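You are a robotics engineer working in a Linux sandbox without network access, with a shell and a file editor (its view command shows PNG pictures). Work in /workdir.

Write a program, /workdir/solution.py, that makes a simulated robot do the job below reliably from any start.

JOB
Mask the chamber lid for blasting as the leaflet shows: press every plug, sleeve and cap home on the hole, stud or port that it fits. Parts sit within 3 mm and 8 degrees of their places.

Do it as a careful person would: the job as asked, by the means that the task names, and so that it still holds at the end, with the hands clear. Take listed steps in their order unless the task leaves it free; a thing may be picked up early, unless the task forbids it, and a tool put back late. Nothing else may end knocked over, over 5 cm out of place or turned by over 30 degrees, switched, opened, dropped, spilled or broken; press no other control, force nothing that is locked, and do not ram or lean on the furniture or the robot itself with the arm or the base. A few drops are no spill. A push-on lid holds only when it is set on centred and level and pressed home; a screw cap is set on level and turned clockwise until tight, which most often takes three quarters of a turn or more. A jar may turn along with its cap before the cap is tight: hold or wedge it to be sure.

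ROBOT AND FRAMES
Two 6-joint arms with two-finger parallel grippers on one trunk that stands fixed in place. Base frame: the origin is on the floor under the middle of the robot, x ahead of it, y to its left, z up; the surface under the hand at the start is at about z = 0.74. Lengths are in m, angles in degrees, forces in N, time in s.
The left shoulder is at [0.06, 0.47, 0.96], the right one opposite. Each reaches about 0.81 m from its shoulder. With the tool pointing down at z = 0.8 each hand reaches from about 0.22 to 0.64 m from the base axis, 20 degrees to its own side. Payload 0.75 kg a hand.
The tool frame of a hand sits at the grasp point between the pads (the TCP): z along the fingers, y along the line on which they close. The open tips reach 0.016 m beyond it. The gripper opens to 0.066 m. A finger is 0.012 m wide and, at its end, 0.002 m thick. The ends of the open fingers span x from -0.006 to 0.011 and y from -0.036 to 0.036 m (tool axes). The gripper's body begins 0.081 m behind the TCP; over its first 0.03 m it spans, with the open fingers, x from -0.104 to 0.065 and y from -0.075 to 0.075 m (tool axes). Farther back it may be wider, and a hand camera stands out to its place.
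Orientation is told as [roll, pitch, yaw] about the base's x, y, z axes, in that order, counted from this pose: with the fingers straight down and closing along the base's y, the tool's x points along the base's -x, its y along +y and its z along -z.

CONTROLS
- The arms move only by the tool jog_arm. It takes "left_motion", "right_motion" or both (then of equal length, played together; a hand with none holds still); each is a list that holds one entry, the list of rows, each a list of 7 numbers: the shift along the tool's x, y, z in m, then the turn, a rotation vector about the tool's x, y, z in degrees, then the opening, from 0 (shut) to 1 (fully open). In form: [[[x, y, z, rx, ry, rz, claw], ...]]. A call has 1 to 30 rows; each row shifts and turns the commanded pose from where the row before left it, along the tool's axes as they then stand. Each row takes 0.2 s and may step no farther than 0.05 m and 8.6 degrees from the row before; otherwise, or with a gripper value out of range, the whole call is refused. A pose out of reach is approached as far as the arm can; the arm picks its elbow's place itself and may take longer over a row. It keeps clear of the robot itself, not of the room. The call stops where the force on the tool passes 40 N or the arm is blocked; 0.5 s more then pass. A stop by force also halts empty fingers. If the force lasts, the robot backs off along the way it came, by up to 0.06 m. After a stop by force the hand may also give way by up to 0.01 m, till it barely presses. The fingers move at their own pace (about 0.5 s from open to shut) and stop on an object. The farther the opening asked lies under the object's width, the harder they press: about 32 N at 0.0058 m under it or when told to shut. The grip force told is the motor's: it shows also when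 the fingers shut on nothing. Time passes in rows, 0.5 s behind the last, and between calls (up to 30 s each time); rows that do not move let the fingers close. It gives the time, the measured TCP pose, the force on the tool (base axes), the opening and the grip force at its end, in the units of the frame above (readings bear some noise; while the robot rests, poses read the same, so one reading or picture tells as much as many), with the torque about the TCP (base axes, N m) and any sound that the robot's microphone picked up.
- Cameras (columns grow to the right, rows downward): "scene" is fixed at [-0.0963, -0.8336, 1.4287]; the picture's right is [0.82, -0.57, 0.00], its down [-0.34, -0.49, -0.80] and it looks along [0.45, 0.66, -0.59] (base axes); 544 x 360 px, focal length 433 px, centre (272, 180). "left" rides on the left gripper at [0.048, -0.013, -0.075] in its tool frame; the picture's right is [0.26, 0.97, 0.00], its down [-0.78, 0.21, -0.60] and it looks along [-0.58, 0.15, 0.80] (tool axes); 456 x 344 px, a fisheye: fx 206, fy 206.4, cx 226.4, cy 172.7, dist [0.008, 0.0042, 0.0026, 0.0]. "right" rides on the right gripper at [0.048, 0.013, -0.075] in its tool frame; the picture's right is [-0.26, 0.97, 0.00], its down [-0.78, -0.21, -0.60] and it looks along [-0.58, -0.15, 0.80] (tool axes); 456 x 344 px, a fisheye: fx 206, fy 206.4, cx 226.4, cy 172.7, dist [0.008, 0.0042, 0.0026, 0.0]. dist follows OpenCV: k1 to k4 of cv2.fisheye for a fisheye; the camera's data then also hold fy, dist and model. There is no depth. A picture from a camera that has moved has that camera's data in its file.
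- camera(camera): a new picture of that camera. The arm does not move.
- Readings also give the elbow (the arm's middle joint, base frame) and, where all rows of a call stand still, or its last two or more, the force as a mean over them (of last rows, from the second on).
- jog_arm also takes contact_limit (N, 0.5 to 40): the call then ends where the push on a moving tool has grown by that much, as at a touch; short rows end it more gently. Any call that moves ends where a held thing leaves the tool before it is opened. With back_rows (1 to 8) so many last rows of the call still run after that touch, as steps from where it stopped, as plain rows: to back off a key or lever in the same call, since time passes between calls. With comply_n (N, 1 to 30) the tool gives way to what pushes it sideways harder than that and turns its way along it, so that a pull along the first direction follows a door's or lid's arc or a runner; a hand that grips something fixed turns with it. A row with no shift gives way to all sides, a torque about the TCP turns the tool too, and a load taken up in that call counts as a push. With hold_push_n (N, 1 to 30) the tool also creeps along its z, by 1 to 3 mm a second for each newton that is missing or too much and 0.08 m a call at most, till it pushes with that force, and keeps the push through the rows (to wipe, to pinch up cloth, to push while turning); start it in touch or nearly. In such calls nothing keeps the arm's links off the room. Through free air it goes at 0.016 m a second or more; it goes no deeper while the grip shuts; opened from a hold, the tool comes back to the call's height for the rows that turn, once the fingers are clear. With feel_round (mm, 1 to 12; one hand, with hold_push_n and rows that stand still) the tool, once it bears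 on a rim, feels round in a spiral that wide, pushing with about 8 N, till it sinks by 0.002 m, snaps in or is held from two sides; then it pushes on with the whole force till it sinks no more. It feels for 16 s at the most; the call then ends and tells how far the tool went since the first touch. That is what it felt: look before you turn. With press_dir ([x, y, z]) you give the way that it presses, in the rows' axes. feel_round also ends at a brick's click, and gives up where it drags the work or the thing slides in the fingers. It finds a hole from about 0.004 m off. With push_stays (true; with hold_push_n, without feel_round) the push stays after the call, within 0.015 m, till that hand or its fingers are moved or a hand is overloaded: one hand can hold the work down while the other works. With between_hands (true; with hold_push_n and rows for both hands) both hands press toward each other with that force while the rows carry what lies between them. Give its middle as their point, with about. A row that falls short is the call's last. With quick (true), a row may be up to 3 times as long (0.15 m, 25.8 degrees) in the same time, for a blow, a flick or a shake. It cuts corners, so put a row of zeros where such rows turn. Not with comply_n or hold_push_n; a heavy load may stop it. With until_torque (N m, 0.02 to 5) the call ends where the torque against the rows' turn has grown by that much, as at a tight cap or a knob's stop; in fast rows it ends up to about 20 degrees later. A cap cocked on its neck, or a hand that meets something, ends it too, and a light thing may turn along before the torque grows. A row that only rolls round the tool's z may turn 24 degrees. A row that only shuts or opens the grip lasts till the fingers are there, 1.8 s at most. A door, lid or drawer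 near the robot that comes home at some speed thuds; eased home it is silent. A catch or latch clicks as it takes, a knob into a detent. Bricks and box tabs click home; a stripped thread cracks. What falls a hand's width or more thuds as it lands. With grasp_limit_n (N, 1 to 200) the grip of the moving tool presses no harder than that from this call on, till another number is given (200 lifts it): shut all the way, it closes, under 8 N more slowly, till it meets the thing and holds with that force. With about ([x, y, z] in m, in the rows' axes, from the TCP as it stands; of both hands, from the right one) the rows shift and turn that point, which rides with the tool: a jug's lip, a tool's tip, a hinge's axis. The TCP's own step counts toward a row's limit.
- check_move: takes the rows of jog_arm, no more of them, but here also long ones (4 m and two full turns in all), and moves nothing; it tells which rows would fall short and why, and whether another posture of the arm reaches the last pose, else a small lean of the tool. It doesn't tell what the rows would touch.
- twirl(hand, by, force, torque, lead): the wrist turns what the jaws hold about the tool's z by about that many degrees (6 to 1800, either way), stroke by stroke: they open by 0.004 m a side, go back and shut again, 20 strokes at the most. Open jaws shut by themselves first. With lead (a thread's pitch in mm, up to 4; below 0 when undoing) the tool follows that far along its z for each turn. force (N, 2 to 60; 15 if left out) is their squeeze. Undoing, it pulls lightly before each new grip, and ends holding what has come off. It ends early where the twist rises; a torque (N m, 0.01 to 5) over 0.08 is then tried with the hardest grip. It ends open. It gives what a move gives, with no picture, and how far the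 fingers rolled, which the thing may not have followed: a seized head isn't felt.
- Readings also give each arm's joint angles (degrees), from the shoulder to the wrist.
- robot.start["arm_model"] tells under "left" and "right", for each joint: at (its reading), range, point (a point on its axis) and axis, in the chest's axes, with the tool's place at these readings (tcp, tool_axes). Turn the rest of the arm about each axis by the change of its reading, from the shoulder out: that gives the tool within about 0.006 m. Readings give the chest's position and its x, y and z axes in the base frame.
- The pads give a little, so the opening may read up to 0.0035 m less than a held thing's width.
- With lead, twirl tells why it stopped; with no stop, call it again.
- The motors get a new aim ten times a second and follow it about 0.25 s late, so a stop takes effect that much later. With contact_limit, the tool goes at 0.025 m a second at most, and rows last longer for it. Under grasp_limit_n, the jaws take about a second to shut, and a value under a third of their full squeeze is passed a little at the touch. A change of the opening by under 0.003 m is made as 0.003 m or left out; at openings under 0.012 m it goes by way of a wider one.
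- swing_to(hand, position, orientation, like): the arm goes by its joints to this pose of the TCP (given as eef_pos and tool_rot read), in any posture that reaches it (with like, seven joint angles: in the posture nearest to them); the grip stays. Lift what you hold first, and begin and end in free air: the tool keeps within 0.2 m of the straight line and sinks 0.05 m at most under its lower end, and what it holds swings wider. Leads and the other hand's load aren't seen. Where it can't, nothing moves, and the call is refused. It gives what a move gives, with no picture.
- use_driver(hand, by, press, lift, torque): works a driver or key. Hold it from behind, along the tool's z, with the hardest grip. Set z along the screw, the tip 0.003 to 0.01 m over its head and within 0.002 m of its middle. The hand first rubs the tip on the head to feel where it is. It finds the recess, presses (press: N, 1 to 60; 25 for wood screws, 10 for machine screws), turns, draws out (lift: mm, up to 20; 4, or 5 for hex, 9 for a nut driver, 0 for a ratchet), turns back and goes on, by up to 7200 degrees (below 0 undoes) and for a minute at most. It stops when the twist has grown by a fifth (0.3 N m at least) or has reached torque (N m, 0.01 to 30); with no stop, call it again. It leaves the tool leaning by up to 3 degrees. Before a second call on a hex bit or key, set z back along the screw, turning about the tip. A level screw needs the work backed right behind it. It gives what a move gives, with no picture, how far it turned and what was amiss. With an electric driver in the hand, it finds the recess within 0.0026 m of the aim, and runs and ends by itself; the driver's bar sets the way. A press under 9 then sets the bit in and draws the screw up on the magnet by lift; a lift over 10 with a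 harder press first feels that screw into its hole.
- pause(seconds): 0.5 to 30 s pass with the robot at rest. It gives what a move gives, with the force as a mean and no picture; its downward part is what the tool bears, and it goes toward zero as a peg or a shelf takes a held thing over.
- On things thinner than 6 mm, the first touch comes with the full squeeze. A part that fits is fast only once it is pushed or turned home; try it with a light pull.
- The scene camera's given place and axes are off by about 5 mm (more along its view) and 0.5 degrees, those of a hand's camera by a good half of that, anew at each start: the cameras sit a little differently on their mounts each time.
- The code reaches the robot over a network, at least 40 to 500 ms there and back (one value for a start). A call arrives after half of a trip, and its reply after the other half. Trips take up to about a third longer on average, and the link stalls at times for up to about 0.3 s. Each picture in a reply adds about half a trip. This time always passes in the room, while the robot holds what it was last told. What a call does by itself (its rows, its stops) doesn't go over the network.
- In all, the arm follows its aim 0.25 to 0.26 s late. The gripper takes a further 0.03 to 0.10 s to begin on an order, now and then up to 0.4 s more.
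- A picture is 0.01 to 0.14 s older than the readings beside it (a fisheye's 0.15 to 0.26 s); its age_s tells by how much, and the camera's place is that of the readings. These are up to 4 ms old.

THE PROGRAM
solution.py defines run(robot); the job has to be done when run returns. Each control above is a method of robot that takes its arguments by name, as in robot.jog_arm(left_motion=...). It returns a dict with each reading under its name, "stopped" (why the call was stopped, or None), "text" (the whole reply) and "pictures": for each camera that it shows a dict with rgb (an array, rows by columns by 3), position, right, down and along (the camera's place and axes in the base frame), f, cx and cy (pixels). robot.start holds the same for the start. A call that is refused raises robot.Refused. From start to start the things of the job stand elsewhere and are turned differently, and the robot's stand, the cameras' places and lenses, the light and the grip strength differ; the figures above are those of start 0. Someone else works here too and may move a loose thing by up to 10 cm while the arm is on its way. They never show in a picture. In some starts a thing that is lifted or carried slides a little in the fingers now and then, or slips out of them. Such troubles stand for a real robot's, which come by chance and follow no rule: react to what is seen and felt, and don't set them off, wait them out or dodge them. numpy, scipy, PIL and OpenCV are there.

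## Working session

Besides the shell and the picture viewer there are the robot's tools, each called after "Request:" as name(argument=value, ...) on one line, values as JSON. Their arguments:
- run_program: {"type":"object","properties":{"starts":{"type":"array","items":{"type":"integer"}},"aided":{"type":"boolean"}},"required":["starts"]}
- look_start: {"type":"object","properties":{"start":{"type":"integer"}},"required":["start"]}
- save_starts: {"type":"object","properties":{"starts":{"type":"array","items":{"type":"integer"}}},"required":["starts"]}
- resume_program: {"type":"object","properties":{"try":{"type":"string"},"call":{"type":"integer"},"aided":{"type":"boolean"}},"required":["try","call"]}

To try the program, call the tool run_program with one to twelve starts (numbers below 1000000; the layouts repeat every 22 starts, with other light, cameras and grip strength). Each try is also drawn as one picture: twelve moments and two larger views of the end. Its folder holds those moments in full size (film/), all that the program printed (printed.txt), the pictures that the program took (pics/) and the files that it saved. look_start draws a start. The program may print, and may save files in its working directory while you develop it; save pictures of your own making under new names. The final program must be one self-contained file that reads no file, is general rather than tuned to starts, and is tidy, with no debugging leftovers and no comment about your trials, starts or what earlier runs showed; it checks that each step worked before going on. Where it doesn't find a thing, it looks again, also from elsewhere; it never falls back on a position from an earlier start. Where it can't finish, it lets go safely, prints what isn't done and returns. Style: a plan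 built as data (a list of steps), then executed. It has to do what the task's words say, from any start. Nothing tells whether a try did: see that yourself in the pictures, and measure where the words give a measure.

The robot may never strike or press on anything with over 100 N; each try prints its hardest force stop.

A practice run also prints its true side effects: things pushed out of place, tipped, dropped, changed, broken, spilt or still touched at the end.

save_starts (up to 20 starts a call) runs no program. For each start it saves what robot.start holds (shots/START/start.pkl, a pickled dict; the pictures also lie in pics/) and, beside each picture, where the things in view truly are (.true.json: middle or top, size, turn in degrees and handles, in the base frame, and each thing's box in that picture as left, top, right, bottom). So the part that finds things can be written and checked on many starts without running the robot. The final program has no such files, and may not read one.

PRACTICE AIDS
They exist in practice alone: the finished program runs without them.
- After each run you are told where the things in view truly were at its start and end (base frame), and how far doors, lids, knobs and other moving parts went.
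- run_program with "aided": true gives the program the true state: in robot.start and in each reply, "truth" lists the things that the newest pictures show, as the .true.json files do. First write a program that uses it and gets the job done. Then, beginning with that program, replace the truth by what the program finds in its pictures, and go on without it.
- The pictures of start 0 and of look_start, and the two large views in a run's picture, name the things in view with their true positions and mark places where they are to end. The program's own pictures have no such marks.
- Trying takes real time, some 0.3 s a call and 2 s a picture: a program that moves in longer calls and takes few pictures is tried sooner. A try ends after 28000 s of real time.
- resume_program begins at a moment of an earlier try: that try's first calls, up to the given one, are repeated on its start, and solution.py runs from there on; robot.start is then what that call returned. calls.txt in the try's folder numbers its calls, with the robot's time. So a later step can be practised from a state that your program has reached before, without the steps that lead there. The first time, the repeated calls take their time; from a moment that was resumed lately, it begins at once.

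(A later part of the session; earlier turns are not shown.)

```bash
cd /workdir && cp solution.py tmp/solution_038.py && cat mk.sh && head -c 3500 exjob.py && cat g.sh && grep -l rake runs/0{28,30,33,35,37}_*/say.txt | head -40
```

```text
#!/bin/sh
cd /workdir; cat src/*.py exjob.py $1 > solution.py; python -c "import ast;ast.parse(open('solution.py').read())" && python -m pyflakes solution.py 2>/dev/null; wc -l solution.py

import pickle, time, traceback
SAID=[]; STATE={}
def say(*a): SAID.append(' '.join(str(x) for x in a))
def r1(x,s=MM): return np.round(np.asarray(x)/s,1).tolist()
class Late(BaseException): pass
LIMIT=3000; MISHAPS=(Trouble,)
class Rec:
    def __init__(s,robot):
        s.robot=robot; s.start=robot.start; s.Refused=robot.Refused; s.log=[]; s.last=robot.start; s.arms={}; s.tag=''
    def __getattr__(s,name):
        def call(**k):
            if s.last['clock']>LIMIT: raise Late()
            try: r=getattr(s.robot,name)(**k)
            except s.Refused as e: say('   REFUSED',name,str(e)[:150]); raise
            if name=='camera':
                c=k['camera']; pic=dict(r['pictures'][c]); pic['rgb']=cv2.imencode('.png',pic['rgb'])[1]
                s.log.append(dict(kind='cam',h=c,tag=s.tag,pic=pic,r={a:b for a,b in s.last.items() if a not in('pictures','truth','text','arm_model')},q={h:a.q.copy() for h,a in s.arms.items()},x=next(iter(s.arms.values())).calibration.x.copy() if s.arms else None))
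            else:
                s.last=r; h=k.get('hand') or ('left' if 'left_motion' in k else 'right')
                s.log.append(dict(kind=name,h=h,tag=s.tag,k=k,aim=s.arms[h].aim.copy() if s.arms else None,r={a:b for a,b in r.items() if a not in('pictures','truth')}))
                if r['stopped']: say('   STOPPED',len(s.log),s.tag,r['stopped'])
                if 'out of reach' in r['text']: say('   REACH',len(s.log),s.tag,[l for l in r['text'].split('\n') if 'out of reach' in l][0][:140])
                for l in r['text'].split('\n'):
                    if 'heard' in l and l.strip()!='heard: snap': say('   HEARD',len(s.log),s.tag,l)
            return r
        return call
def wrap(owner,name,after=None,before=None,tag=True):
    f=owner[name] if isinstance(owner,dict) else getattr(owner,name)
    def g(*a,**k):
        rb=STATE['rb']; old=rb.tag
        if tag: rb.tag=name
        pre=before(*a,**k) if before else None
        try: r=f(*a,**k)
        finally: rb.tag=old
        if after: after(r,pre,*a,**k)
        return r
    owner.__setitem__(name,g) if isinstance(owner,dict) else setattr(owner,name,g)
def N(): return len(STATE['rb'].log)
def lidxy(p): return r1(apply(inverse(STATE['job'].world.lid),p)[:2])
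def snap(tag):
    w=STATE['job'].world; STATE.setdefault('worlds',[]).append(dict(n=N(),tag=tag,x=w.calibration.x.copy(),leaflet=w.leaflet,wall=w.wall,bars=list(w.bars),mat=w.mat,filled=[s.filled for s in w.seats],parts=[(p.kind.name,p.pose,p.distance) for p in w.parts],extra=[(p.hollow,p.hole and w.seats.index(p.hole)) for p in w.parts]))
def hopdesc(h):
    T=h.pose@h.grip; return '%s b%d l%d w%d>%s'%(h.side[0],round(np.arctan2(-h.grip[0,2],-h.grip[2,2])/DEG),np.arccos(-T[2,2])/DEG,h.opening/MM,'bench' if not h.target.seat else 'seat' if h.target.seat.kind is h.target.kind else 'hole')
def instrument():
    G=globals()
    def trouble(s,m): Exception.__init__(s,m); say('  !! TROUBLE',N(),STATE['rb'].tag,m)
    Trouble.__init__=trouble
    def init(r,pre,job,robot): STATE['job']=job; robot.arms=job.arms
    wrap(Lookout,'__init__',init)
    wrap(Job,'survey',lambda r,p,j:(snap('survey'),say('survey',N(),[sum(p.kind is k for p in j.world.parts) for k in KINDS],len(j.world.bars),len(j.world.wall),len(j.world.mat))))
    wrap(Job,'mask',lambda r,p,j,n:None,lambda j,n:next(s for s in j.world.seats if s.name==n).filled or say('==',n,N(),'t',STATE['rb'].last['clock']))
    wrap(Job,'best_route',lambda r,p,j,s:(snap('route')#!/bin/sh
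# g.sh RUNNO : short digest of the logs
for f in /workdir/runs/$1_*/say.txt; do echo "-- $(basename $(dirname $f))"; grep -E "TROUB|STOP|HEARD|REACH|END|LATE|fetch|  rake|enter .* False|search|SLID|draw_out|ASTRAY|LOOSENED|SLEEVE ON|REFUSED|Error|DROP" $f | sed -E 's/!! TROUBLE/!/; s/(STOPPED [0-9]+ \w+).*/\1/' | awk '{printf "%s;", $0}' | sed 's/  */ /g' | cut -c1-${2:-1100}; echo; done
runs/028_start230/say.txt
runs/028_start231/say.txt
runs/028_start234/say.txt
runs/028_start238/say.txt
runs/028_start239/say.txt
runs/033_start278/say.txt
runs/033_start282/say.txt
runs/033_start283/say.txt
runs/035_start300/say.txt
runs/035_start304/say.txt
runs/035_start305/say.txt
runs/037_start318/say.txt
runs/037_start319/say.txt
```

```bash
cd /workdir && for f in $(grep -l rake runs/0{30,33,35,37}_*/say.txt); do echo "## $f"; grep -E "awkward|fetch|rough|best_rake|drag|TROUBLE" $f | cut -c1-170 | head -40; done | head -220
```

```text
## runs/033_start278/say.txt
  rough 0.8 left lean 0 slope 0 open 57
  rough 10.5 left lean 21 slope 12 open 57
  awkward ('red', [105.6, 13.1])
 fetch 58 red [105.6, 13.1]
  rough 9.1 left lean 18 slope 6 open 57
  rough 9.1 left lean 18 slope 6 open 57
  best_rake 1.4 left [19.0, 41.3, 0.3]
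   drag 68 ([-0.0, -0.7, 0.8], array([-2.4,  1.6,  1.4])) > [-6.0, -3.5, 0.1] [ 6.3 -6.7 -1.9]
  rough 0.8 left lean 0 slope 0 open 57
  awkward None
## runs/033_start282/say.txt
  rough 1.9 left lean 30 slope -6 open 25
  rough inf None False
  awkward ('yellow', [140.4, 5.7])
 fetch 63 yellow [140.4, 5.7]
  rough inf None False
  best_rake 3.7 right [-16.2, -38.5, -1.6]
   drag 70 ([2.1, 0.8, 5.6], array([-4.1, -2.3,  4.5])) > [-0.8, -1.8, -3.9] [ 7.6  6.  -2.6]
  !! TROUBLE 73 rake a narrow cap did not budge
  rough 1.9 left lean 30 slope -6 open 25
  rough inf None False
  awkward ('yellow', [138.6, 4.3])
 fetch 73 yellow [138.6, 4.3]
  rough inf None False
  best_rake 3.8 right [-8.5, -40.5, -1.0]
   drag 81 ([2.2, 0.3, 5.4], array([-6.6, -4. ,  4.9])) > [0.1, -2.8, -5.2] [ 8.3  6.2 -2.2]
  rough 1.9 left lean 30 slope -6 open 25
  rough 2.9 right lean 29 slope -18 open 24
  rough 0.8 left lean 18 slope 0 open 25
  rough 0.7 right lean 0 slope 0 open 57
  awkward None
 fetch 181 green [115.6, 150.8]
  rough 2.0 left lean 24 slope 0 open 39
 fetch 247 green [142.0, 229.2]
  rough 1.0 left lean 26 slope 0 open 25
 fetch 584 red [-3.1, -417.8]
  rough 0.7 right lean 0 slope 0 open 57
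 fetch 695 yellow [134.3, -20.4]
  rough 2.7 right lean 29 slope -18 open 24
  !! TROUBLE 720 take a narrow cap lies the other way up
 fetch 720 yellow [-184.6, -84.4]
  rough 0.0 right lean 0 slope 0 open 47
## runs/033_start283/say.txt
  rough inf None False
  awkward ('blue', [99.2, 12.2])
 fetch 60 blue [99.2, 12.2]
  rough inf None False
  best_rake 4.0 left [16.9, 43.2, 0.4]
   drag 70 ([0.6, -0.9, 3.4], array([ 4.4, -2.3,  3.7])) > [0.8, -1.4, 6.4] [ 7.8 -3.7  0.7]
  rough 8.9 left lean 26 slope -24 open 50
  awkward ('blue', [95.3, 38.2])
 fetch 73 blue [95.3, 38.2]
  rough 8.9 left lean 26 slope -24 open 50
  best_rake 0.4 left [18.8, 41.2, 0.4]
   drag 81 ([1.6, -0.5, 2.6], array([-1.9,  1.3,  1.2])) > [-2.0, -4.8, 6.4] [-5.   1.7  3.1]
  rough 2.5 left lean 21 slope -18 open 28
  awkward None
 fetch 371 blue [101.0, 71.9]
  rough 2.1 left lean 21 slope -18 open 28
  !! TROUBLE 387 put_down the hand did not get there
  !! TROUBLE 691 take a narrow cap is not as it was seen
## runs/035_start300/say.txt
  rough 0.9 left lean 0 slope 0 open 57
  rough 7.6 left lean 18 slope 6 open 57
  awkward ('red', [105.7, 15.9])
 fetch 64 red [105.7, 15.9]
  rough 8.1 left lean 21 slope -6 open 57
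  rough 8.1 left lean 21 slope -6 open 57
  best_rake 1.2 left [1.1, 42.9, -0.8]
   drag 71 ([1.4, -0.8, 1.9], array([ 0.1, -0.3,  0.9])) > [-2.6, -3.6, 1.9] [ 1.7 -2.4  0.2]
  rough 0.9 left lean 0 slope 0 open 57
  rough 3.9 left lean 14 slope 0 open 57
  awkward ('red', [105.4, 48.0])
 fetch 74 red [105.4, 48.0]
  rough 1.3 left lean 14 slope 0 open 57
  rough 0.9 left lean 0 slope 0 open 57
  awkward None
## runs/035_start304/say.txt
  rough 2.0 left lean 30 slope -6 open 25
  rough inf None False
  awkward ('yellow', [139.7, 5.4])
 fetch 68 yellow [139.7, 5.4]
  rough inf None False
  best_rake 2.6 right [-7.3, -36.1, -3.2]
   drag 75 ([1.3, 2.2, 4.3], array([-4.1, -2. ,  3.9])) > [-2.2, 5.3, 2.6] [-8.4 -4.8  6. ]
  rough 2.0 left lean 30 slope -6 open 25
  rough 0.9 left lean 18 slope 0 open 25
  rough 4.4 right lean 24 slope -6 open 47
  awkward ('yellow', [118.0, -32.5])
 fetch 79 yellow [118.0, -32.5]
  rough 1.8 right lean 26 slope 0 open 47
  rough 2.0 left lean 30 slope -6 open 25
  rough 0.9 left lean 18 slope 0 open 25
  awkward None
 fetch 192 green [115.6, 150.3]
  rough 2.2 left lean 29 slope 0 open 39
 fetch 237 green [141.6, 229.5]
  rough 0.5 left lean 21 slope 0 open 25
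## runs/035_start305/say.txt
  rough inf None False
  awkward ('blue', [98.5, 12.6])
 fetch 53 blue [98.5, 12.6]
  rough inf None False
  best_rake 3.6 left [29.6, 31.8, -0.7]
   drag 60 ([0.5, -1.1, 3.2], array([ 1.7, -1.2,  2.1])) > [-1.6, 2.7, -7.2] [-7.3  5.   0.8]
  rough 9.8 left lean 28 slope -24 open 50
  awkward ('blue', [98.8, 34.5])
 fetch 64 blue [98.8, 34.5]
  rough 9.6 left lean 28 slope -24 open 50
  best_rake 0.1 left [17.7, 39.9, -0.4]
   drag 71 ([-1.3, -2.2, 3.1], array([-4.3,  3. ,  3.5])) > [3.5, 2.0, 8.4] [ 4.  -2.  -0.1]
  rough 2.2 left lean 23 slope -18 open 28
  awkward None
 fetch 347 blue [105.9, 58.6]
  rough 2.2 left lean 23 slope -18 open 28
## runs/037_start318/say.txt
  rough 7.8 left lean 44 slope 24 open 28
  awkward ('blue', [117.9, 43.9])
 fetch 58 blue [117.9, 43.9]
  rough 7.8 left lean 40 slope -12 open 50
  best_rake 2.1 left [4.9, 44.9, 1.4]
   drag 66 ([1.5, -0.6, 2.2], array([-0.6,  0.2,  1.5])) > [-3.0, -6.6, 2.1] [ 6.8 -5.5  0.1]
  rough 2.7 left lean 34 slope -12 open 28
  awkward None
 fetch 318 blue [120.8, 74.5]
  rough 3.2 left lean 34 slope -12 open 28
  !! TROUBLE 399 take a sleeve is not as it was seen
## runs/037_start319/say.txt
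  rough inf None False
  awkward ('blue', [115.5, -42.0])
 fetch 56 blue [115.5, -42.0]
  rough inf None False
  rough inf None False
  best_rake 2.3 left [23.1, 33.5, -3.2]
   drag 65 ([-0.3, -0.5, 0.9], array([-5.9,  3.3,  3.2])) > [-5.1, -1.5, -8.2] [-8.   4.8  2.8]
  rough 5.4 left lean 45 slope 0 open 58
  awkward ('white', [181.6, 29.0])
 fetch 69 white [181.6, 29.0]
  rough 6.6 left lean 45 slope 0 open 36
  rough 5.6 left lean 45 slope 0 open 58
  rough 1.9 left lean 32 slope 0 open 50
  rough 4.5 left lean 45 slope 0 open 58
  awkward ('white', [181.0, 27.4])
 fetch 91 white [181.0, 27.4]
  rough 4.6 left lean 45 slope 0 open 58
  awkward None
```

```bash
cd /workdir && ./mk.sh
```

```text
2599 solution.py
```

Request:
run_program(starts=[349,330,331,332,333,334,335,336,337,338,339,340])

```text
start 349: the program ran to its end; ended at 1730 s after 766 calls; force stops 0; side effects: none; picture: runs/039_start349/film.png
truly, at the start (base frame, m): small masking plug middle [0.597, 0.174, 0.747], turned 103.0 degrees; small masking plug middle [0.357, 0.336, 0.747], turned 77.0 degrees; small masking plug middle [0.431, 0.173, 0.747], turned -173.0 degrees; small masking plug middle [0.309, 0.243, 0.747], turned 154.0 degrees; large masking plug middle [0.383, -0.024, 0.749], turned 90.0 degrees; large masking plug middle [0.593, 0.023, 0.749], turned 140.0 degrees; large masking plug middle [0.347, -0.175, 0.749], turned 93.0 degrees; stud sleeve middle [0.529, 0.252, 0.747], turned 10.0 degrees; stud sleeve middle [0.369, 0.059, 0.747], turned -35.0 degrees; slot plug middle [0.314, -0.096, 0.749], turned 89.0 degrees; wide port cap middle [0.731, 0.218, 0.747], turned 60.0 degrees; wide port cap middle [0.346, 0.129, 0.747], turned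 -69.0 degrees; narrow port cap middle [0.459, 0.403, 0.747], turned -118.0 degrees; narrow port cap middle [0.479, -0.333, 0.747], turned -8.0 degrees
truly, at the end (base frame, m): small masking plug middle [0.549, 0.114, 0.78], turned 88.0 degrees; small masking plug middle [0.441, -0.094, 0.78], turned 79.0 degrees; small masking plug middle [0.441, 0.114, 0.78], turned -156.0 degrees; small masking plug middle [0.549, -0.094, 0.781], turned 108.0 degrees; large masking plug middle [0.447, -0.042, 0.78], turned 154.0 degrees; large masking plug middle [0.447, 0.01, 0.78], turned -104.0 degrees; large masking plug middle [0.447, 0.062, 0.78], turned -48.0 degrees; stud sleeve middle [0.487, 0.066, 0.789], turned 167.0 degrees; stud sleeve middle [0.487, -0.046, 0.789], turned 156.0 degrees; slot plug middle [0.487, 0.01, 0.792], turned 90.0 degrees; wide port cap middle [0.533, -0.026, 0.806], turned 25.0 degrees; wide port cap middle [0.533, 0.046, 0.806], turned 7.0 degrees; narrow port cap middle [0.501, 0.121, 0.811], turned -109.0 degrees; narrow port cap middle [0.501, -0.101, 0.811], turned 166.0 degrees; pole rod middle [0.525, 0.737, 0.782], turned -90.0 degrees
The lid is masked.

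start 330: the program ran to its end; ended at 1693 s after 714 calls; force stops 0; side effects: none; picture: runs/039_start330/film.png
truly, at the start (base frame, m): small masking plug middle [0.26, 0.234, 0.747], turned -28.0 degrees; small masking plug middle [0.484, 0.042, 0.747], turned -162.0 degrees; small masking plug middle [0.539, -0.086, 0.747], turned 98.0 degrees; small masking plug middle [0.468, 0.143, 0.747], turned 161.0 degrees; large masking plug middle [0.269, -0.126, 0.749], turned 148.0 degrees; large masking plug middle [0.348, -0.503, 0.749], turned -94.0 degrees; large masking plug middle [0.487, -0.315, 0.749], turned 50.0 degrees; stud sleeve middle [0.552, -0.138, 0.747], turned 26.0 degrees; stud sleeve middle [0.329, 0.235, 0.747], turned -11.0 degrees; slot plug middle [0.299, -0.388, 0.749], turned 166.0 degrees; wide port cap middle [0.612, -0.038, 0.747], turned -178.0 degrees; wide port cap middle [0.309, -0.231, 0.747], turned 69.0 degrees; narrow port cap middle [0.317, 0.355, 0.747], turned 40.0 degrees; narrow port cap middle [0.428, -0.403, 0.747], turned -36.0 degrees; leaflet middle [0.64, -0.417, 0.873], turned -91.0 degrees
truly, at the end (base frame, m): small masking plug middle [0.499, -0.036, 0.78], turned 106.0 degrees; small masking plug middle [0.391, -0.036, 0.78], turned 91.0 degrees; small masking plug middle [0.391, -0.244, 0.78], turned -60.0 degrees; small masking plug middle [0.499, -0.244, 0.78], turned -16.0 degrees; large masking plug middle [0.397, -0.088, 0.78], turned 147.0 degrees; large masking plug middle [0.397, -0.14, 0.78], turned 151.0 degrees; large masking plug middle [0.397, -0.192, 0.78], turned 138.0 degrees; stud sleeve middle [0.437, -0.196, 0.789], turned 134.0 degrees; stud sleeve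 middle [0.437, -0.084, 0.789], turned 149.0 degrees; slot plug middle [0.437, -0.14, 0.792], turned 90.0 degrees; wide port cap middle [0.483, -0.176, 0.806], turned 138.0 degrees; wide port cap middle [0.483, -0.104, 0.806], turned -177.0 degrees; narrow port cap middle [0.451, -0.029, 0.811], turned -165.0 degrees; narrow port cap middle [0.451, -0.251, 0.811], turned 73.0 degrees; pole rod middle [0.475, 0.587, 0.782], turned -90.0 degrees; pole rod middle [0.475, 0.639, 0.782], turned -90.0 degrees
The lid is masked.

start 331: the program ran to its end; ended at 1494 s after 675 calls; force stops 0; side effects: none; picture: runs/039_start331/film.png
truly, at the start (base frame, m): small masking plug middle [0.569, 0.335, 0.747], turned -19.0 degrees; small masking plug middle [0.494, 0.287, 0.747], turned -175.0 degrees; small masking plug middle [0.551, 0.238, 0.747], turned -60.0 degrees; small masking plug middle [0.36, 0.112, 0.747], turned 151.0 degrees; large masking plug middle [0.604, -0.236, 0.749], turned -132.0 degrees; large masking plug middle [0.443, -0.042, 0.749], turned -105.0 degrees; large masking plug middle [0.367, -0.063, 0.749], turned -104.0 degrees; stud sleeve middle [0.371, 0.399, 0.747], turned 170.0 degrees; stud sleeve middle [0.391, 0.058, 0.747], turned 62.0 degrees; slot plug middle [0.381, -0.407, 0.749], turned 175.0 degrees; wide port cap middle [0.518, 0.16, 0.747], turned 114.0 degrees; wide port cap middle [0.419, -0.145, 0.747], turned -111.0 degrees; narrow port cap middle [0.359, 0.305, 0.747], turned -90.0 degrees; narrow port cap middle [0.55, -0.293, 0.747], turned -29.0 degrees
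truly, at the end (base frame, m): small masking plug middle [0.491, 0.064, 0.78], turned 167.0 degrees; small masking plug middle [0.599, -0.144, 0.78], turned 138.0 degrees; small masking plug middle [0.491, -0.145, 0.781], turned -96.0 degrees; small masking plug middle [0.599, 0.064, 0.78], turned 88.0 degrees; large masking plug middle [0.497, -0.092, 0.78], turned 179.0 degrees; large masking plug middle [0.497, 0.012, 0.78], turned -160.0 degrees; large masking plug middle [0.497, -0.04, 0.78], turned -171.0 degrees; stud sleeve middle [0.537, 0.016, 0.789], turned 168.0 degrees; stud sleeve middle [0.537, -0.096, 0.789], turned 164.0 degrees; slot plug middle [0.536, -0.04, 0.793], turned 90.0 degrees; wide port cap middle [0.583, -0.076, 0.806], turned 14.0 degrees; wide port cap middle [0.583, -0.004, 0.806], turned -70.0 degrees; narrow port cap middle [0.551, 0.071, 0.811], turned -109.0 degrees; narrow port cap middle [0.551, -0.151, 0.811], turned -106.0 degrees; pole rod middle [0.575, 0.687, 0.782], turned -90.0 degrees
The lid is masked.

start 332: the program ran to its end; ended at 1540 s after 729 calls; force stops 0; side effects: none; picture: runs/039_start332/film.png
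truly, at the start (base frame, m): small masking plug middle [0.339, 0.427, 0.747], turned -124.0 degrees; small masking plug middle [0.332, -0.024, 0.747], turned 137.0 degrees; small masking plug middle [0.365, 0.376, 0.747], turned 120.0 degrees; small masking plug middle [0.574, 0.096, 0.747], turned 65.0 degrees; large masking plug middle [0.483, -0.239, 0.749], turned 172.0 degrees; large masking plug middle [0.262, -0.064, 0.749], turned 155.0 degrees; large masking plug middle [0.534, -0.215, 0.749], turned 139.0 degrees; stud sleeve middle [0.302, 0.06, 0.747], turned 153.0 degrees; stud sleeve middle [0.6, 0.16, 0.747], turned 174.0 degrees; slot plug middle [0.346, -0.128, 0.749], turned 102.0 degrees; wide port cap middle [0.451, 0.298, 0.747], turned 179.0 degrees; wide port cap middle [0.278, -0.129, 0.747], turned -171.0 degrees; narrow port cap middle [0.519, 0.386, 0.747], turned 85.0 degrees; narrow port cap middle [0.271, -0.344, 0.747], turned 9.0 degrees; leaflet middle [0.667, -0.332, 0.873], turned -90.0 degrees
truly, at the end (base frame, m): small masking plug middle [0.499, -0.144, 0.78], turned 147.0 degrees; small masking plug middle [0.391, 0.064, 0.78], turned 59.0 degrees; small masking plug middle [0.499, 0.064, 0.78], turned 78.0 degrees; small masking plug middle [0.391, -0.144, 0.781], turned 80.0 degrees; large masking plug middle [0.397, 0.012, 0.78], turned -168.0 degrees; large masking plug middle [0.397, -0.04, 0.78], turned 154.0 degrees; large masking plug middle [0.397, -0.092, 0.78], turned 168.0 degrees; stud sleeve middle [0.437, 0.016, 0.789], turned -171.0 degrees; stud sleeve middle [0.437, -0.096, 0.789], turned -170.0 degrees; slot plug middle [0.437, -0.04, 0.792], turned 90.0 degrees; wide port cap middle [0.483,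 -0.076, 0.806], turned 49.0 degrees; wide port cap middle [0.483, -0.004, 0.806], turned 131.0 degrees; narrow port cap middle [0.451, 0.071, 0.811], turned -162.0 degrees; narrow port cap middle [0.451, -0.151, 0.811], turned 120.0 degrees; leaflet middle [0.667, -0.332, 0.873], turned -90.0 degrees
The lid is masked.

start 333: the program ran to its end; ended at 1570 s after 687 calls; force stops 0; side effects: none; picture: runs/039_start333/film.png
truly, at the start (base frame, m): small masking plug middle [0.465, 0.253, 0.747], turned 44.0 degrees; small masking plug middle [0.324, -0.219, 0.747], turned 146.0 degrees; small masking plug middle [0.535, 0.105, 0.747], turned 166.0 degrees; small masking plug middle [0.363, -0.041, 0.747], turned -170.0 degrees; large masking plug middle [0.296, -0.364, 0.749], turned -162.0 degrees; large masking plug middle [0.322, -0.303, 0.749], turned 43.0 degrees; large masking plug middle [0.266, -0.31, 0.749], turned -36.0 degrees; stud sleeve middle [0.284, 0.089, 0.747], turned -45.0 degrees; stud sleeve middle [0.438, 0.115, 0.747], turned 173.0 degrees; slot plug middle [0.318, -0.112, 0.749], turned 117.0 degrees; wide port cap middle [0.509, 0.193, 0.747], turned -97.0 degrees; wide port cap middle [0.491, -0.433, 0.747], turned 142.0 degrees; narrow port cap middle [0.577, -0.117, 0.747], turned 95.0 degrees; narrow port cap middle [0.374, -0.604, 0.747], turned -159.0 degrees; leaflet middle [0.653, -0.411, 0.873], turned -90.0 degrees
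truly, at the end (base frame, m): small masking plug middle [0.499, -0.086, 0.78], turned 88.0 degrees; small masking plug middle [0.391, -0.086, 0.78], turned 77.0 degrees; small masking plug middle [0.391, -0.294, 0.78], turned 141.0 degrees; large masking plug middle [0.397, -0.242, 0.78], turned 139.0 degrees; large masking plug middle [0.397, -0.138, 0.78], turned 160.0 degrees; large masking plug middle [0.397, -0.19, 0.78], turned 129.0 degrees; stud sleeve middle [0.437, -0.246, 0.789], turned 172.0 degrees; stud sleeve middle [0.437, -0.134, 0.789], turned -171.0 degrees; slot plug middle [0.437, -0.19, 0.792], turned 90.0 degrees; wide port cap middle [0.483, -0.226, 0.806], turned 120.0 degrees; wide port cap middle [0.483, -0.154, 0.806], turned 96.0 degrees; narrow port cap middle [0.451, -0.301, 0.811], turned 144.0 degrees; narrow port cap middle [0.451, -0.079, 0.811], turned -141.0 degrees; filament middle [0.39, 0.499, 0.756], turned -90.0 degrees; pole rod middle [0.475, 0.537, 0.782], turned -90.0 degrees; pole rod middle [0.475, 0.589, 0.782], turned -90.0 degrees
The lid is masked.

start 334: the program ran to its end; ended at 1578 s after 737 calls; force stops 0; side effects: none; picture: runs/039_start334/film.png
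truly, at the start (base frame, m): small masking plug middle [0.459, 0.431, 0.747], turned -41.0 degrees; small masking plug middle [0.313, 0.258, 0.747], turned -3.0 degrees; small masking plug middle [0.364, 0.134, 0.747], turned 4.0 degrees; small masking plug middle [0.282, 0.345, 0.747], turned -67.0 degrees; large masking plug middle [0.413, 0.344, 0.749], turned -73.0 degrees; large masking plug middle [0.326, 0.089, 0.749], turned 64.0 degrees; large masking plug middle [0.32, -0.086, 0.749], turned -165.0 degrees; stud sleeve middle [0.336, 0.313, 0.747], turned 14.0 degrees; stud sleeve middle [0.469, 0.457, 0.747], turned -46.0 degrees; slot plug middle [0.476, 0.044, 0.749], turned 70.0 degrees; wide port cap middle [0.487, 0.528, 0.747], turned 113.0 degrees; wide port cap middle [0.57, -0.008, 0.747], turned -78.0 degrees; narrow port cap middle [0.624, 0.252, 0.747], turned 70.0 degrees; narrow port cap middle [0.405, 0.233, 0.747], turned -128.0 degrees; leaflet middle [0.714, -0.025, 0.873], turned -90.0 degrees
truly, at the end (base frame, m): small masking plug middle [0.441, 0.364, 0.78], turned 11.0 degrees; small masking plug middle [0.441, 0.156, 0.78], turned -142.0 degrees; small masking plug middle [0.549, 0.156, 0.78], turned -117.0 degrees; small masking plug middle [0.549, 0.364, 0.78], turned 89.0 degrees; large masking plug middle [0.447, 0.208, 0.78], turned 180.0 degrees; large masking plug middle [0.447, 0.261, 0.781], turned 115.0 degrees; large masking plug middle [0.447, 0.312, 0.78], turned 89.0 degrees; stud sleeve middle [0.487, 0.204, 0.789], turned 169.0 degrees; stud sleeve middle [0.487, 0.316, 0.789], turned -138.0 degrees; slot plug middle [0.487, 0.26, 0.792], turned 90.0 degrees; wide port cap middle [0.533, 0.296, 0.806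], turned -101.0 degrees; wide port cap middle [0.533, 0.224, 0.806], turned -97.0 degrees; narrow port cap middle [0.501, 0.149, 0.811], turned 72.0 degrees; narrow port cap middle [0.501, 0.371, 0.811], turned -39.0 degrees
The lid is masked.

start 335: the program ran to its end; ended at 1390 s after 690 calls; force stops 1, the hardest at 40 N; side effects: none; picture: runs/039_start335/film.png
truly, at the start (base frame, m): small masking plug middle [0.332, 0.028, 0.747], turned 138.0 degrees; small masking plug middle [0.631, 0.105, 0.747], turned -175.0 degrees; small masking plug middle [0.37, -0.076, 0.747], turned 168.0 degrees; large masking plug middle [0.589, -0.28, 0.749], turned -120.0 degrees; large masking plug middle [0.531, -0.323, 0.749], turned 58.0 degrees; large masking plug middle [0.463, -0.454, 0.749], turned 160.0 degrees; stud sleeve middle [0.534, 0.16, 0.747], turned 134.0 degrees; stud sleeve middle [0.42, 0.281, 0.747], turned 163.0 degrees; slot plug middle [0.493, -0.317, 0.749], turned 167.0 degrees; wide port cap middle [0.371, -0.158, 0.747], turned 43.0 degrees; wide port cap middle [0.345, -0.301, 0.747], turned 29.0 degrees; narrow port cap middle [0.517, 0.061, 0.747], turned -37.0 degrees; narrow port cap middle [0.342, -0.521, 0.747], turned -5.0 degrees; leaflet middle [0.714, -0.425, 0.873], turned -90.0 degrees
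truly, at the end (base frame, m): small masking plug middle [0.441, -0.036, 0.78], turned 162.0 degrees; small masking plug middle [0.549, -0.036, 0.78], turned 88.0 degrees; small masking plug middle [0.441, -0.244, 0.78], turned 34.0 degrees; small masking plug middle [0.549, -0.244, 0.781], turned -83.0 degrees; large masking plug middle [0.447, -0.192, 0.781], turned 161.0 degrees; large masking plug middle [0.447, -0.088, 0.78], turned -125.0 degrees; large masking plug middle [0.447, -0.14, 0.78], turned 180.0 degrees; stud sleeve middle [0.487, -0.196, 0.789], turned -179.0 degrees; stud sleeve middle [0.487, -0.084, 0.789], turned 154.0 degrees; slot plug middle [0.487, -0.14, 0.793], turned 90.0 degrees; wide port cap middle [0.533, -0.104, 0.806], turned -85.0 degrees; wide port cap middle [0.533, -0.176, 0.806], turned 134.0 degrees; narrow port cap middle [0.501, -0.029, 0.811], turned -6.0 degrees; narrow port cap middle [0.501, -0.251, 0.811], turned 155.0 degrees; pole rod middle [0.525, 0.587, 0.782], turned -90.0 degrees; pole rod middle [0.525, 0.639, 0.782], turned -90.0 degrees
The lid is masked.

start 336: the program ran to its end; ended at 1560 s after 764 calls; force stops 0; side effects: none; picture: runs/039_start336/film.png
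truly, at the start (base frame, m): small masking plug middle [0.449, 0.252, 0.747], turned -160.0 degrees; small masking plug middle [0.609, 0.174, 0.747], turned -153.0 degrees; small masking plug middle [0.546, 0.151, 0.747], turned 175.0 degrees; small masking plug middle [0.343, 0.012, 0.747], turned -87.0 degrees; large masking plug middle [0.313, -0.428, 0.749], turned 163.0 degrees; large masking plug middle [0.504, -0.225, 0.749], turned 113.0 degrees; large masking plug middle [0.534, -0.341, 0.749], turned -117.0 degrees; stud sleeve middle [0.595, 0.089, 0.747], turned -92.0 degrees; stud sleeve middle [0.399, 0.362, 0.747], turned -177.0 degrees; slot plug middle [0.538, -0.24, 0.749], turned -63.0 degrees; wide port cap middle [0.599, 0.326, 0.747], turned -98.0 degrees; wide port cap middle [0.464, -0.365, 0.747], turned -79.0 degrees; narrow port cap middle [0.328, 0.25, 0.747], turned -24.0 degrees; narrow port cap middle [0.325, -0.324, 0.747], turned 122.0 degrees
truly, at the end (base frame, m): small masking plug middle [0.549, 0.064, 0.78], turned 110.0 degrees; small masking plug middle [0.441, 0.065, 0.781], turned 75.0 degrees; small masking plug middle [0.441, -0.144, 0.781], turned 161.0 degrees; small masking plug middle [0.549, -0.144, 0.781], turned -91.0 degrees; large masking plug middle [0.447, 0.012, 0.78], turned -128.0 degrees; large masking plug middle [0.447, -0.093, 0.781], turned 146.0 degrees; large masking plug middle [0.447, -0.04, 0.78], turned 167.0 degrees; stud sleeve middle [0.487, -0.096, 0.789], turned 153.0 degrees; stud sleeve middle [0.487, 0.016, 0.789], turned 173.0 degrees; slot plug middle [0.487, -0.04, 0.792], turned 89.0 degrees; wide port cap middle [0.533, -0.004, 0.806], turned -122.0 degrees; wide port cap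 middle [0.533, -0.076, 0.806], turned 124.0 degrees; narrow port cap middle [0.501, 0.071, 0.811], turned -56.0 degrees; narrow port cap middle [0.501, -0.151, 0.811], turned 116.0 degrees
The lid is masked.

start 337: the program ran to its end; ended at 1961 s after 871 calls; force stops 0; side effects: none; picture: runs/039_start337/film.png
truly, at the start (base frame, m): small masking plug middle [0.55, 0.221, 0.747], turned 155.0 degrees; small masking plug middle [0.564, 0.396, 0.747], turned 136.0 degrees; small masking plug middle [0.701, 0.145, 0.747], turned -178.0 degrees; small masking plug middle [0.602, 0.306, 0.747], turned -52.0 degrees; large masking plug middle [0.505, -0.363, 0.749], turned 84.0 degrees; large masking plug middle [0.547, -0.309, 0.749], turned -133.0 degrees; large masking plug middle [0.367, -0.294, 0.749], turned 70.0 degrees; stud sleeve middle [0.354, 0.126, 0.747], turned -87.0 degrees; stud sleeve middle [0.612, 0.356, 0.747], turned -14.0 degrees; slot plug middle [0.382, -0.143, 0.749], turned 105.0 degrees; wide port cap middle [0.404, 0.054, 0.747], turned 154.0 degrees; wide port cap middle [0.566, -0.219, 0.747], turned -145.0 degrees; narrow port cap middle [0.39, 0.418, 0.747], turned 146.0 degrees; narrow port cap middle [0.371, -0.062, 0.747], turned 79.0 degrees
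truly, at the end (base frame, m): small masking plug middle [0.599, -0.094, 0.78], turned -83.0 degrees; small masking plug middle [0.599, 0.114, 0.78], turned 105.0 degrees; small masking plug middle [0.491, -0.094, 0.78], turned 166.0 degrees; small masking plug middle [0.491, 0.114, 0.78], turned -159.0 degrees; large masking plug middle [0.497, 0.01, 0.78], turned -161.0 degrees; large masking plug middle [0.497, 0.062, 0.78], turned -153.0 degrees; large masking plug middle [0.497, -0.042, 0.78], turned -97.0 degrees; stud sleeve middle [0.537, 0.066, 0.789], turned -169.0 degrees; stud sleeve middle [0.537, -0.046, 0.789], turned 177.0 degrees; slot plug middle [0.537, 0.01, 0.792], turned 90.0 degrees; wide port cap middle [0.583, 0.046, 0.806], turned 114.0 degrees; wide port cap middle [0.583, -0.026, 0.806], turned -122.0 degrees; narrow port cap middle [0.551, 0.121, 0.811], turned 39.0 degrees; narrow port cap middle [0.551, -0.101, 0.811], turned 38.0 degrees
The lid is masked.

start 338: the program ran to its end; ended at 1432 s after 656 calls; force stops 0; side effects: none; picture: runs/039_start338/film.png
truly, at the start (base frame, m): small masking plug middle [0.355, -0.062, 0.747], turned -167.0 degrees; small masking plug middle [0.612, 0.205, 0.747], turned 62.0 degrees; large masking plug middle [0.453, -0.285, 0.749], turned 150.0 degrees; large masking plug middle [0.304, -0.061, 0.749], turned -25.0 degrees; large masking plug middle [0.506, -0.218, 0.749], turned 146.0 degrees; stud sleeve middle [0.542, 0.134, 0.747], turned 19.0 degrees; stud sleeve middle [0.338, 0.18, 0.747], turned -76.0 degrees; slot plug middle [0.434, -0.197, 0.751], turned 138.0 degrees; wide port cap middle [0.455, 0.173, 0.747], turned 14.0 degrees;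 wide port cap middle [0.358, -0.137, 0.747], turned -89.0 degrees; narrow port cap middle [0.35, 0.016, 0.747], turned 132.0 degrees; narrow port cap middle [0.341, -0.302, 0.747], turned 167.0 degrees; leaflet middle [0.667, -0.253, 0.873], turned -90.0 degrees
truly, at the end (base frame, m): small masking plug middle [0.549, 0.064, 0.781], turned 106.0 degrees; small masking plug middle [0.441, 0.064, 0.78], turned 147.0 degrees; small masking plug middle [0.441, -0.144, 0.78], turned 152.0 degrees; large masking plug middle [0.447, -0.04, 0.78], turned 162.0 degrees; large masking plug middle [0.447, 0.012, 0.78], turned -171.0 degrees; large masking plug middle [0.447, -0.092, 0.78], turned 169.0 degrees; stud sleeve middle [0.487, -0.096, 0.789], turned 162.0 degrees; stud sleeve middle [0.487, 0.016, 0.789], turned 172.0 degrees; slot plug middle [0.487, -0.04, 0.792], turned 90.0 degrees; wide port cap middle [0.533, -0.076, 0.806], turned -165.0 degrees; wide port cap middle [0.533, -0.004, 0.806], turned -42.0 degrees; narrow port cap middle [0.501, 0.071, 0.811], turned -125.0 degrees; narrow port cap middle [0.501, -0.151, 0.811], turned 151.0 degrees; pole rod middle [0.525, 0.687, 0.782], turned -90.0 degrees; pole rod middle [0.525, 0.739, 0.782], turned -90.0 degrees
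The lid is masked.

start 339: the program ran to its end; ended at 1588 s after 736 calls; force stops 0; side effects: none; picture: runs/039_start339/film.png
truly, at the start (base frame, m): small masking plug middle [0.507, 0.429, 0.747], turned -159.0 degrees; small masking plug middle [0.272, 0.189, 0.747], turned 145.0 degrees; small masking plug middle [0.269, 0.401, 0.747], turned 172.0 degrees; small masking plug middle [0.521, 0.262, 0.747], turned 125.0 degrees; large masking plug middle [0.456, -0.214, 0.749], turned 1.0 degrees; large masking plug middle [0.319, -0.024, 0.749], turned 143.0 degrees; large masking plug middle [0.384, -0.336, 0.749], turned 7.0 degrees; stud sleeve middle [0.286, 0.336, 0.747], turned 5.0 degrees; stud sleeve middle [0.358, 0.136, 0.747], turned 4.0 degrees; slot plug middle [0.455, -0.288, 0.749], turned 8.0 degrees; wide port cap middle [0.29, 0.084, 0.747], turned 64.0 degrees; wide port cap middle [0.57, 0.045, 0.747], turned -117.0 degrees; narrow port cap middle [0.629, 0.258, 0.747], turned -162.0 degrees; narrow port cap middle [0.303, -0.202, 0.747], turned -47.0 degrees; leaflet middle [0.617, -0.278, 0.873], turned -96.0 degrees
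truly, at the end (base frame, m): small masking plug middle [0.499, 0.114, 0.78], turned 101.0 degrees; small masking plug middle [0.391, 0.114, 0.78], turned 83.0 degrees; small masking plug middle [0.391, -0.094, 0.78], turned 177.0 degrees; small masking plug middle [0.499, -0.094, 0.78], turned 80.0 degrees; large masking plug middle [0.396, -0.042, 0.781], turned -171.0 degrees; large masking plug middle [0.398, 0.01, 0.781], turned -169.0 degrees; large masking plug middle [0.397, 0.062, 0.78], turned -101.0 degrees; stud sleeve middle [0.437, 0.066, 0.789], turned -167.0 degrees; stud sleeve middle [0.437, -0.046, 0.789], turned 173.0 degrees; slot plug middle [0.437, 0.01, 0.792], turned 90.0 degrees; wide port cap middle [0.483, 0.046, 0.806], turned 119.0 degrees; wide port cap middle [0.483, -0.026, 0.806], turned -161.0 degrees; narrow port cap middle [0.451, 0.121, 0.811], turned -49.0 degrees; narrow port cap middle [0.451, -0.101, 0.811], turned 61.0 degrees; pole rod middle [0.475, 0.737, 0.782], turned -90.0 degrees; leaflet middle [0.617, -0.278, 0.873], turned -96.0 degrees
The lid is masked.

start 340: the program ran to its end; ended at 1475 s after 703 calls; force stops 1, the hardest at 40 N; side effects: none; picture: runs/039_start340/film.png
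truly, at the start (base frame, m): small masking plug middle [0.509, 0.167, 0.747], turned 113.0 degrees; small masking plug middle [0.291, 0.024, 0.747], turned -178.0 degrees; small masking plug middle [0.359, 0.038, 0.747], turned -85.0 degrees; small masking plug middle [0.578, 0.123, 0.747], turned 114.0 degrees; large masking plug middle [0.389, -0.038, 0.749], turned -127.0 degrees; large masking plug middle [0.613, 0.004, 0.749], turned 116.0 degrees; large masking plug middle [0.354, -0.105, 0.749], turned -133.0 degrees; stud sleeve middle [0.535, 0.266, 0.747], turned -128.0 degrees; stud sleeve middle [0.445, 0.114, 0.747], turned 160.0 degrees; slot plug middle [0.461, -0.231, 0.749], turned 172.0 degrees; wide port cap middle [0.63, 0.235, 0.747], turned -117.0 degrees; wide port cap middle [0.324, -0.025, 0.747], turned -1.0 degrees; narrow port cap middle [0.328, 0.096, 0.747], turned 78.0 degrees; narrow port cap middle [0.366, -0.42, 0.747], turned 7.0 degrees
truly, at the end (base frame, m): small masking plug middle [0.441, -0.144, 0.78], turned 127.0 degrees; small masking plug middle [0.549, 0.064, 0.78], turned 106.0 degrees; small masking plug middle [0.549, -0.144, 0.78], turned -93.0 degrees; small masking plug middle [0.441, 0.064, 0.78], turned -140.0 degrees; large masking plug middle [0.447, -0.093, 0.781], turned -172.0 degrees; large masking plug middle [0.446, 0.012, 0.781], turned 152.0 degrees; large masking plug middle [0.447, -0.039, 0.781], turned 173.0 degrees; stud sleeve middle [0.487, 0.016, 0.789], turned 163.0 degrees; stud sleeve middle [0.487, -0.096, 0.789], turned -180.0 degrees; slot plug middle [0.487, -0.04, 0.792], turned 90.0 degrees; wide port cap middle [0.533, -0.076, 0.806], turned 26.0 degrees; wide port cap middle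 [0.533, -0.004, 0.806], turned -66.0 degrees; narrow port cap middle [0.501, 0.071, 0.811], turned 68.0 degrees; narrow port cap middle [0.501, -0.151, 0.811], turned 60.0 degrees; pole rod middle [0.525, 0.687, 0.782], turned -90.0 degrees; pole rod middle [0.525, 0.739, 0.782], turned -90.0 degrees
The lid is masked.
```

```bash
cd /workdir && ./g.sh 039 900; grep -nE "wide|red|route" runs/039_start349/say.txt | tail -12 | cut -c1-200
```

```text
-- 039_start330
 fetch 224 green [93.9, 53.4]; fetch 516 orange [-146.0, -247.7];END 714 t 1692.6 cpu 107 MB 369 unfilled [];

-- 039_start331
END 675 t 1493.6 cpu 77 MB 362 unfilled [];

-- 039_start332
END 729 t 1539.7 cpu 86 MB 748 unfilled [];

-- 039_start333
 ! 108 take a small plug is not as it was seen; search 108; fetch 636 yellow [132.7, 73.4];END 687 t 1569.6 cpu 90 MB 433 unfilled [];

-- 039_start334
 ! 530 line_up the hand did not get down to the slot;END 737 t 1578.0 cpu 92 MB 334 unfilled [];

-- 039_start335
 STOPPED 185 press;END 690 t 1390.4 cpu 76 MB 325 unfilled [];

-- 039_start336
 ! 309 take the jaws missed a large plug; fetch 563 red [105.9, 367.4]; fetch 641 red [-28.2, -323.8];END 764 t 1560.3 cpu 99 MB 728 unfilled [];

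-- 039_start337
 fetch 222 green [155.7, 135.6]; ! 331 thumb a large plug does not stand on its seat; fetch 333 blue [-33.8, -10.8]; draw_out 343; LOOSENED 383; ! 502 line_up the large plug sits awkwardly in the hand; fetch 510 blue [-50.8, 441.3];END 871 t 1960.6 cpu 102 MB 353 unfilled [];

-- 039_start338
 fetch 65 green [96.5, 91.0];END 656 t 1432.2 cpu 98 MB 349 unfilled [];

-- 039_start339
 fetch 56 red [125.8, 33.9];END 736 t 1588.4 cpu 94 MB 535 unfilled [];

-- 039_start340
 fetch 63 blue [117.9, 44.5]; rake 65; fetch 74 blue [117.9, 61.8]; rake 76; STOPPED 173 press; fetch 579 red [136.6, 275.9];END 703 t 1474.5 cpu 111 MB 383 unfilled [];

-- 039_start349
 fetch 64 blue [98.4, 12.3]; rake 66; fetch 74 blue [113.1, 45.1]; ! 367 take a large plug is not as it was seen;END 766 t 1729.5 cpu 117 MB 383 unfilled [];

144: route 364 [-149.8, -183.7] 3.8 ['r b-55 l40 w26>seat'] 0s
147: route 367 [-174.0, -233.3] 3.7 ['r b-60 l35 w26>seat'] 0s
172: route 407 [-112.3, -33.6] 4.0 ['l b-65 l30 w26>seat'] 0s
204: route 466 [31.1, 241.8] 4.7 ['l b-60 l30 w24>seat'] 0s
224: route 513 [-127.1, 51.9] 7.7 ['l b90 l0 w24>bench', 'l b-50 l39 w24>seat'] 2s
230: route 530 [-9.8, 290.3] 4.0 ['l b-50 l40 w24>seat'] 0s
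249: route 573 [-181.4, -107.7] 6.5 ['r b-105 l1 w53>bench', 'l b-35 l24 w53>seat'] 1s
255: route 592 [-169.7, 0.2] 2.9 ['l b-35 l24 w53>seat'] 0s
283: route 636 [-149.0, 118.8] 3.0 ['l b-25 l24 w57>seat'] 0s
298: route 659 [237.4, 209.2] 4.4 ['l b-40 l40 w57>seat'] 0s
316: route 693 [-36.5, 394.3] 2.2 ['l b-5 l4 w47>seat'] 0s
333: route 721 [-19.4, -342.7] 2.8 ['r b0 l0 w47>seat'] 0s
```

```bash
cd /workdir; ls runs/038_start349/pics | grep png | tr '\n' ' ' | cut -c1-4000 | sed 's/.png//g; s/_left/L/g; s/_right/R/g'
```

```text
000L 000R 000_scene 006L 012L 014L 017L 021L 024L 026L 029L 032L 034L 037L 040L 045R 050R 052R 057R 059R 063R 065R 068R 070R 073R 077R 079R 082R 085L 089R 094L 098L 1000R 1007R 1010R 1012R 1030R 1041L 1044R 1046R 1048R 1054R 1056R 1058R 105L 107L 111R 120L 123L 125L 132L 134L 137L 143L 146L 149L 156L 159L 162L 164L 179L 182L 184L 192L 195L 198L 217L 232L 234L 239L 242L 244L 255R 257R 263R 265R 267R 269R 284L 286L 292L 294L 303L 305L 312L 315L 317L 334L 336L 340L 342L 352L 354L 361L 363L 365L 392R 404R 406R 410R 412R 415R 418R 434R 448L 450L 455L 457L 459L 475L 492R 494R 498R 501R 503R 524L 528R 532L 534L 538L 541L 544L 562L 564L 574L 577L 580L 595R 606R 608R 612R 622L 624L 628L 630L 632L 660L 670L 672L 679L 681L 683L 703L 714L 717L 720L 727L 729L 731L 737L 739L 741L 748L 750L 753L 759L 761L 765L 771L 773L 776L 784L 786L 789L 795L 797L 800L 807L 809L 811L 818L 820L 824L 830L 832L 834L 840L 842L 853R 855R 862R 865R 867R 879R 881R 883R 895R 897R 899R 901R 912R 914R 922R 924R 926R 928R 931R 942R 944R 946R 955R 964L 966L 973L 975L 977L 998R 
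```

```bash
cd /workdir && cat > t70.py <<'E'
import sys,glob,cv2,numpy as np,os
run,a,b=sys.argv[1],int(sys.argv[2]),int(sys.argv[3])
pics=sorted(glob.glob(run+'/pics/*.png'),key=lambda p:int(os.path.basename(p).split('_')[0]))[3:]
cams=[int(l.split()[0]) for l in open(run+'/calls.txt') if 'camera' in l]
print(len(pics),len(cams))
sel=[p for p in pics if a<=int(os.path.basename(p).split('_')[0])<=b]
ims=[]
for p in sel:
    im=cv2.imread(p); cv2.putText(im,os.path.basename(p)[:-4],(4,20),0,0.7,(0,255,255),2); ims.append(cv2.resize(im,(342,258)))
while len(ims)%5: ims.append(0*ims[0])
cv2.imwrite('tmp/a.png',np.vstack([np.hstack(ims[i:i+5]) for i in range(0,len(ims),5)]))
E
python t70.py runs/038_start349 595 704; grep camera runs/038_start349/calls.txt | awk '{printf "%s ", $1}' | cut -c330-900
```

```text
204 204
5 407 409 424 440 442 446 449 451 471 475 479 481 485 488 490 508 510 520 523 525 540 551 553 557 566 568 572 574 576 603 613 615 622 624 626 645 656 659 662 668 670 672 678 680 682 689 691 693 699 701 705 711 713 716 723 725 728 734 736 739 746 748 750 756 758 762 768 770 772 778 780 790 792 799 802 804 816 818 820 831 833 835 837 848 850 858 860 862 864 866 877 879 881 890 899 901 908 910 912 932 934 941 944 946 964 975 978 980 982 987 989 991 
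```

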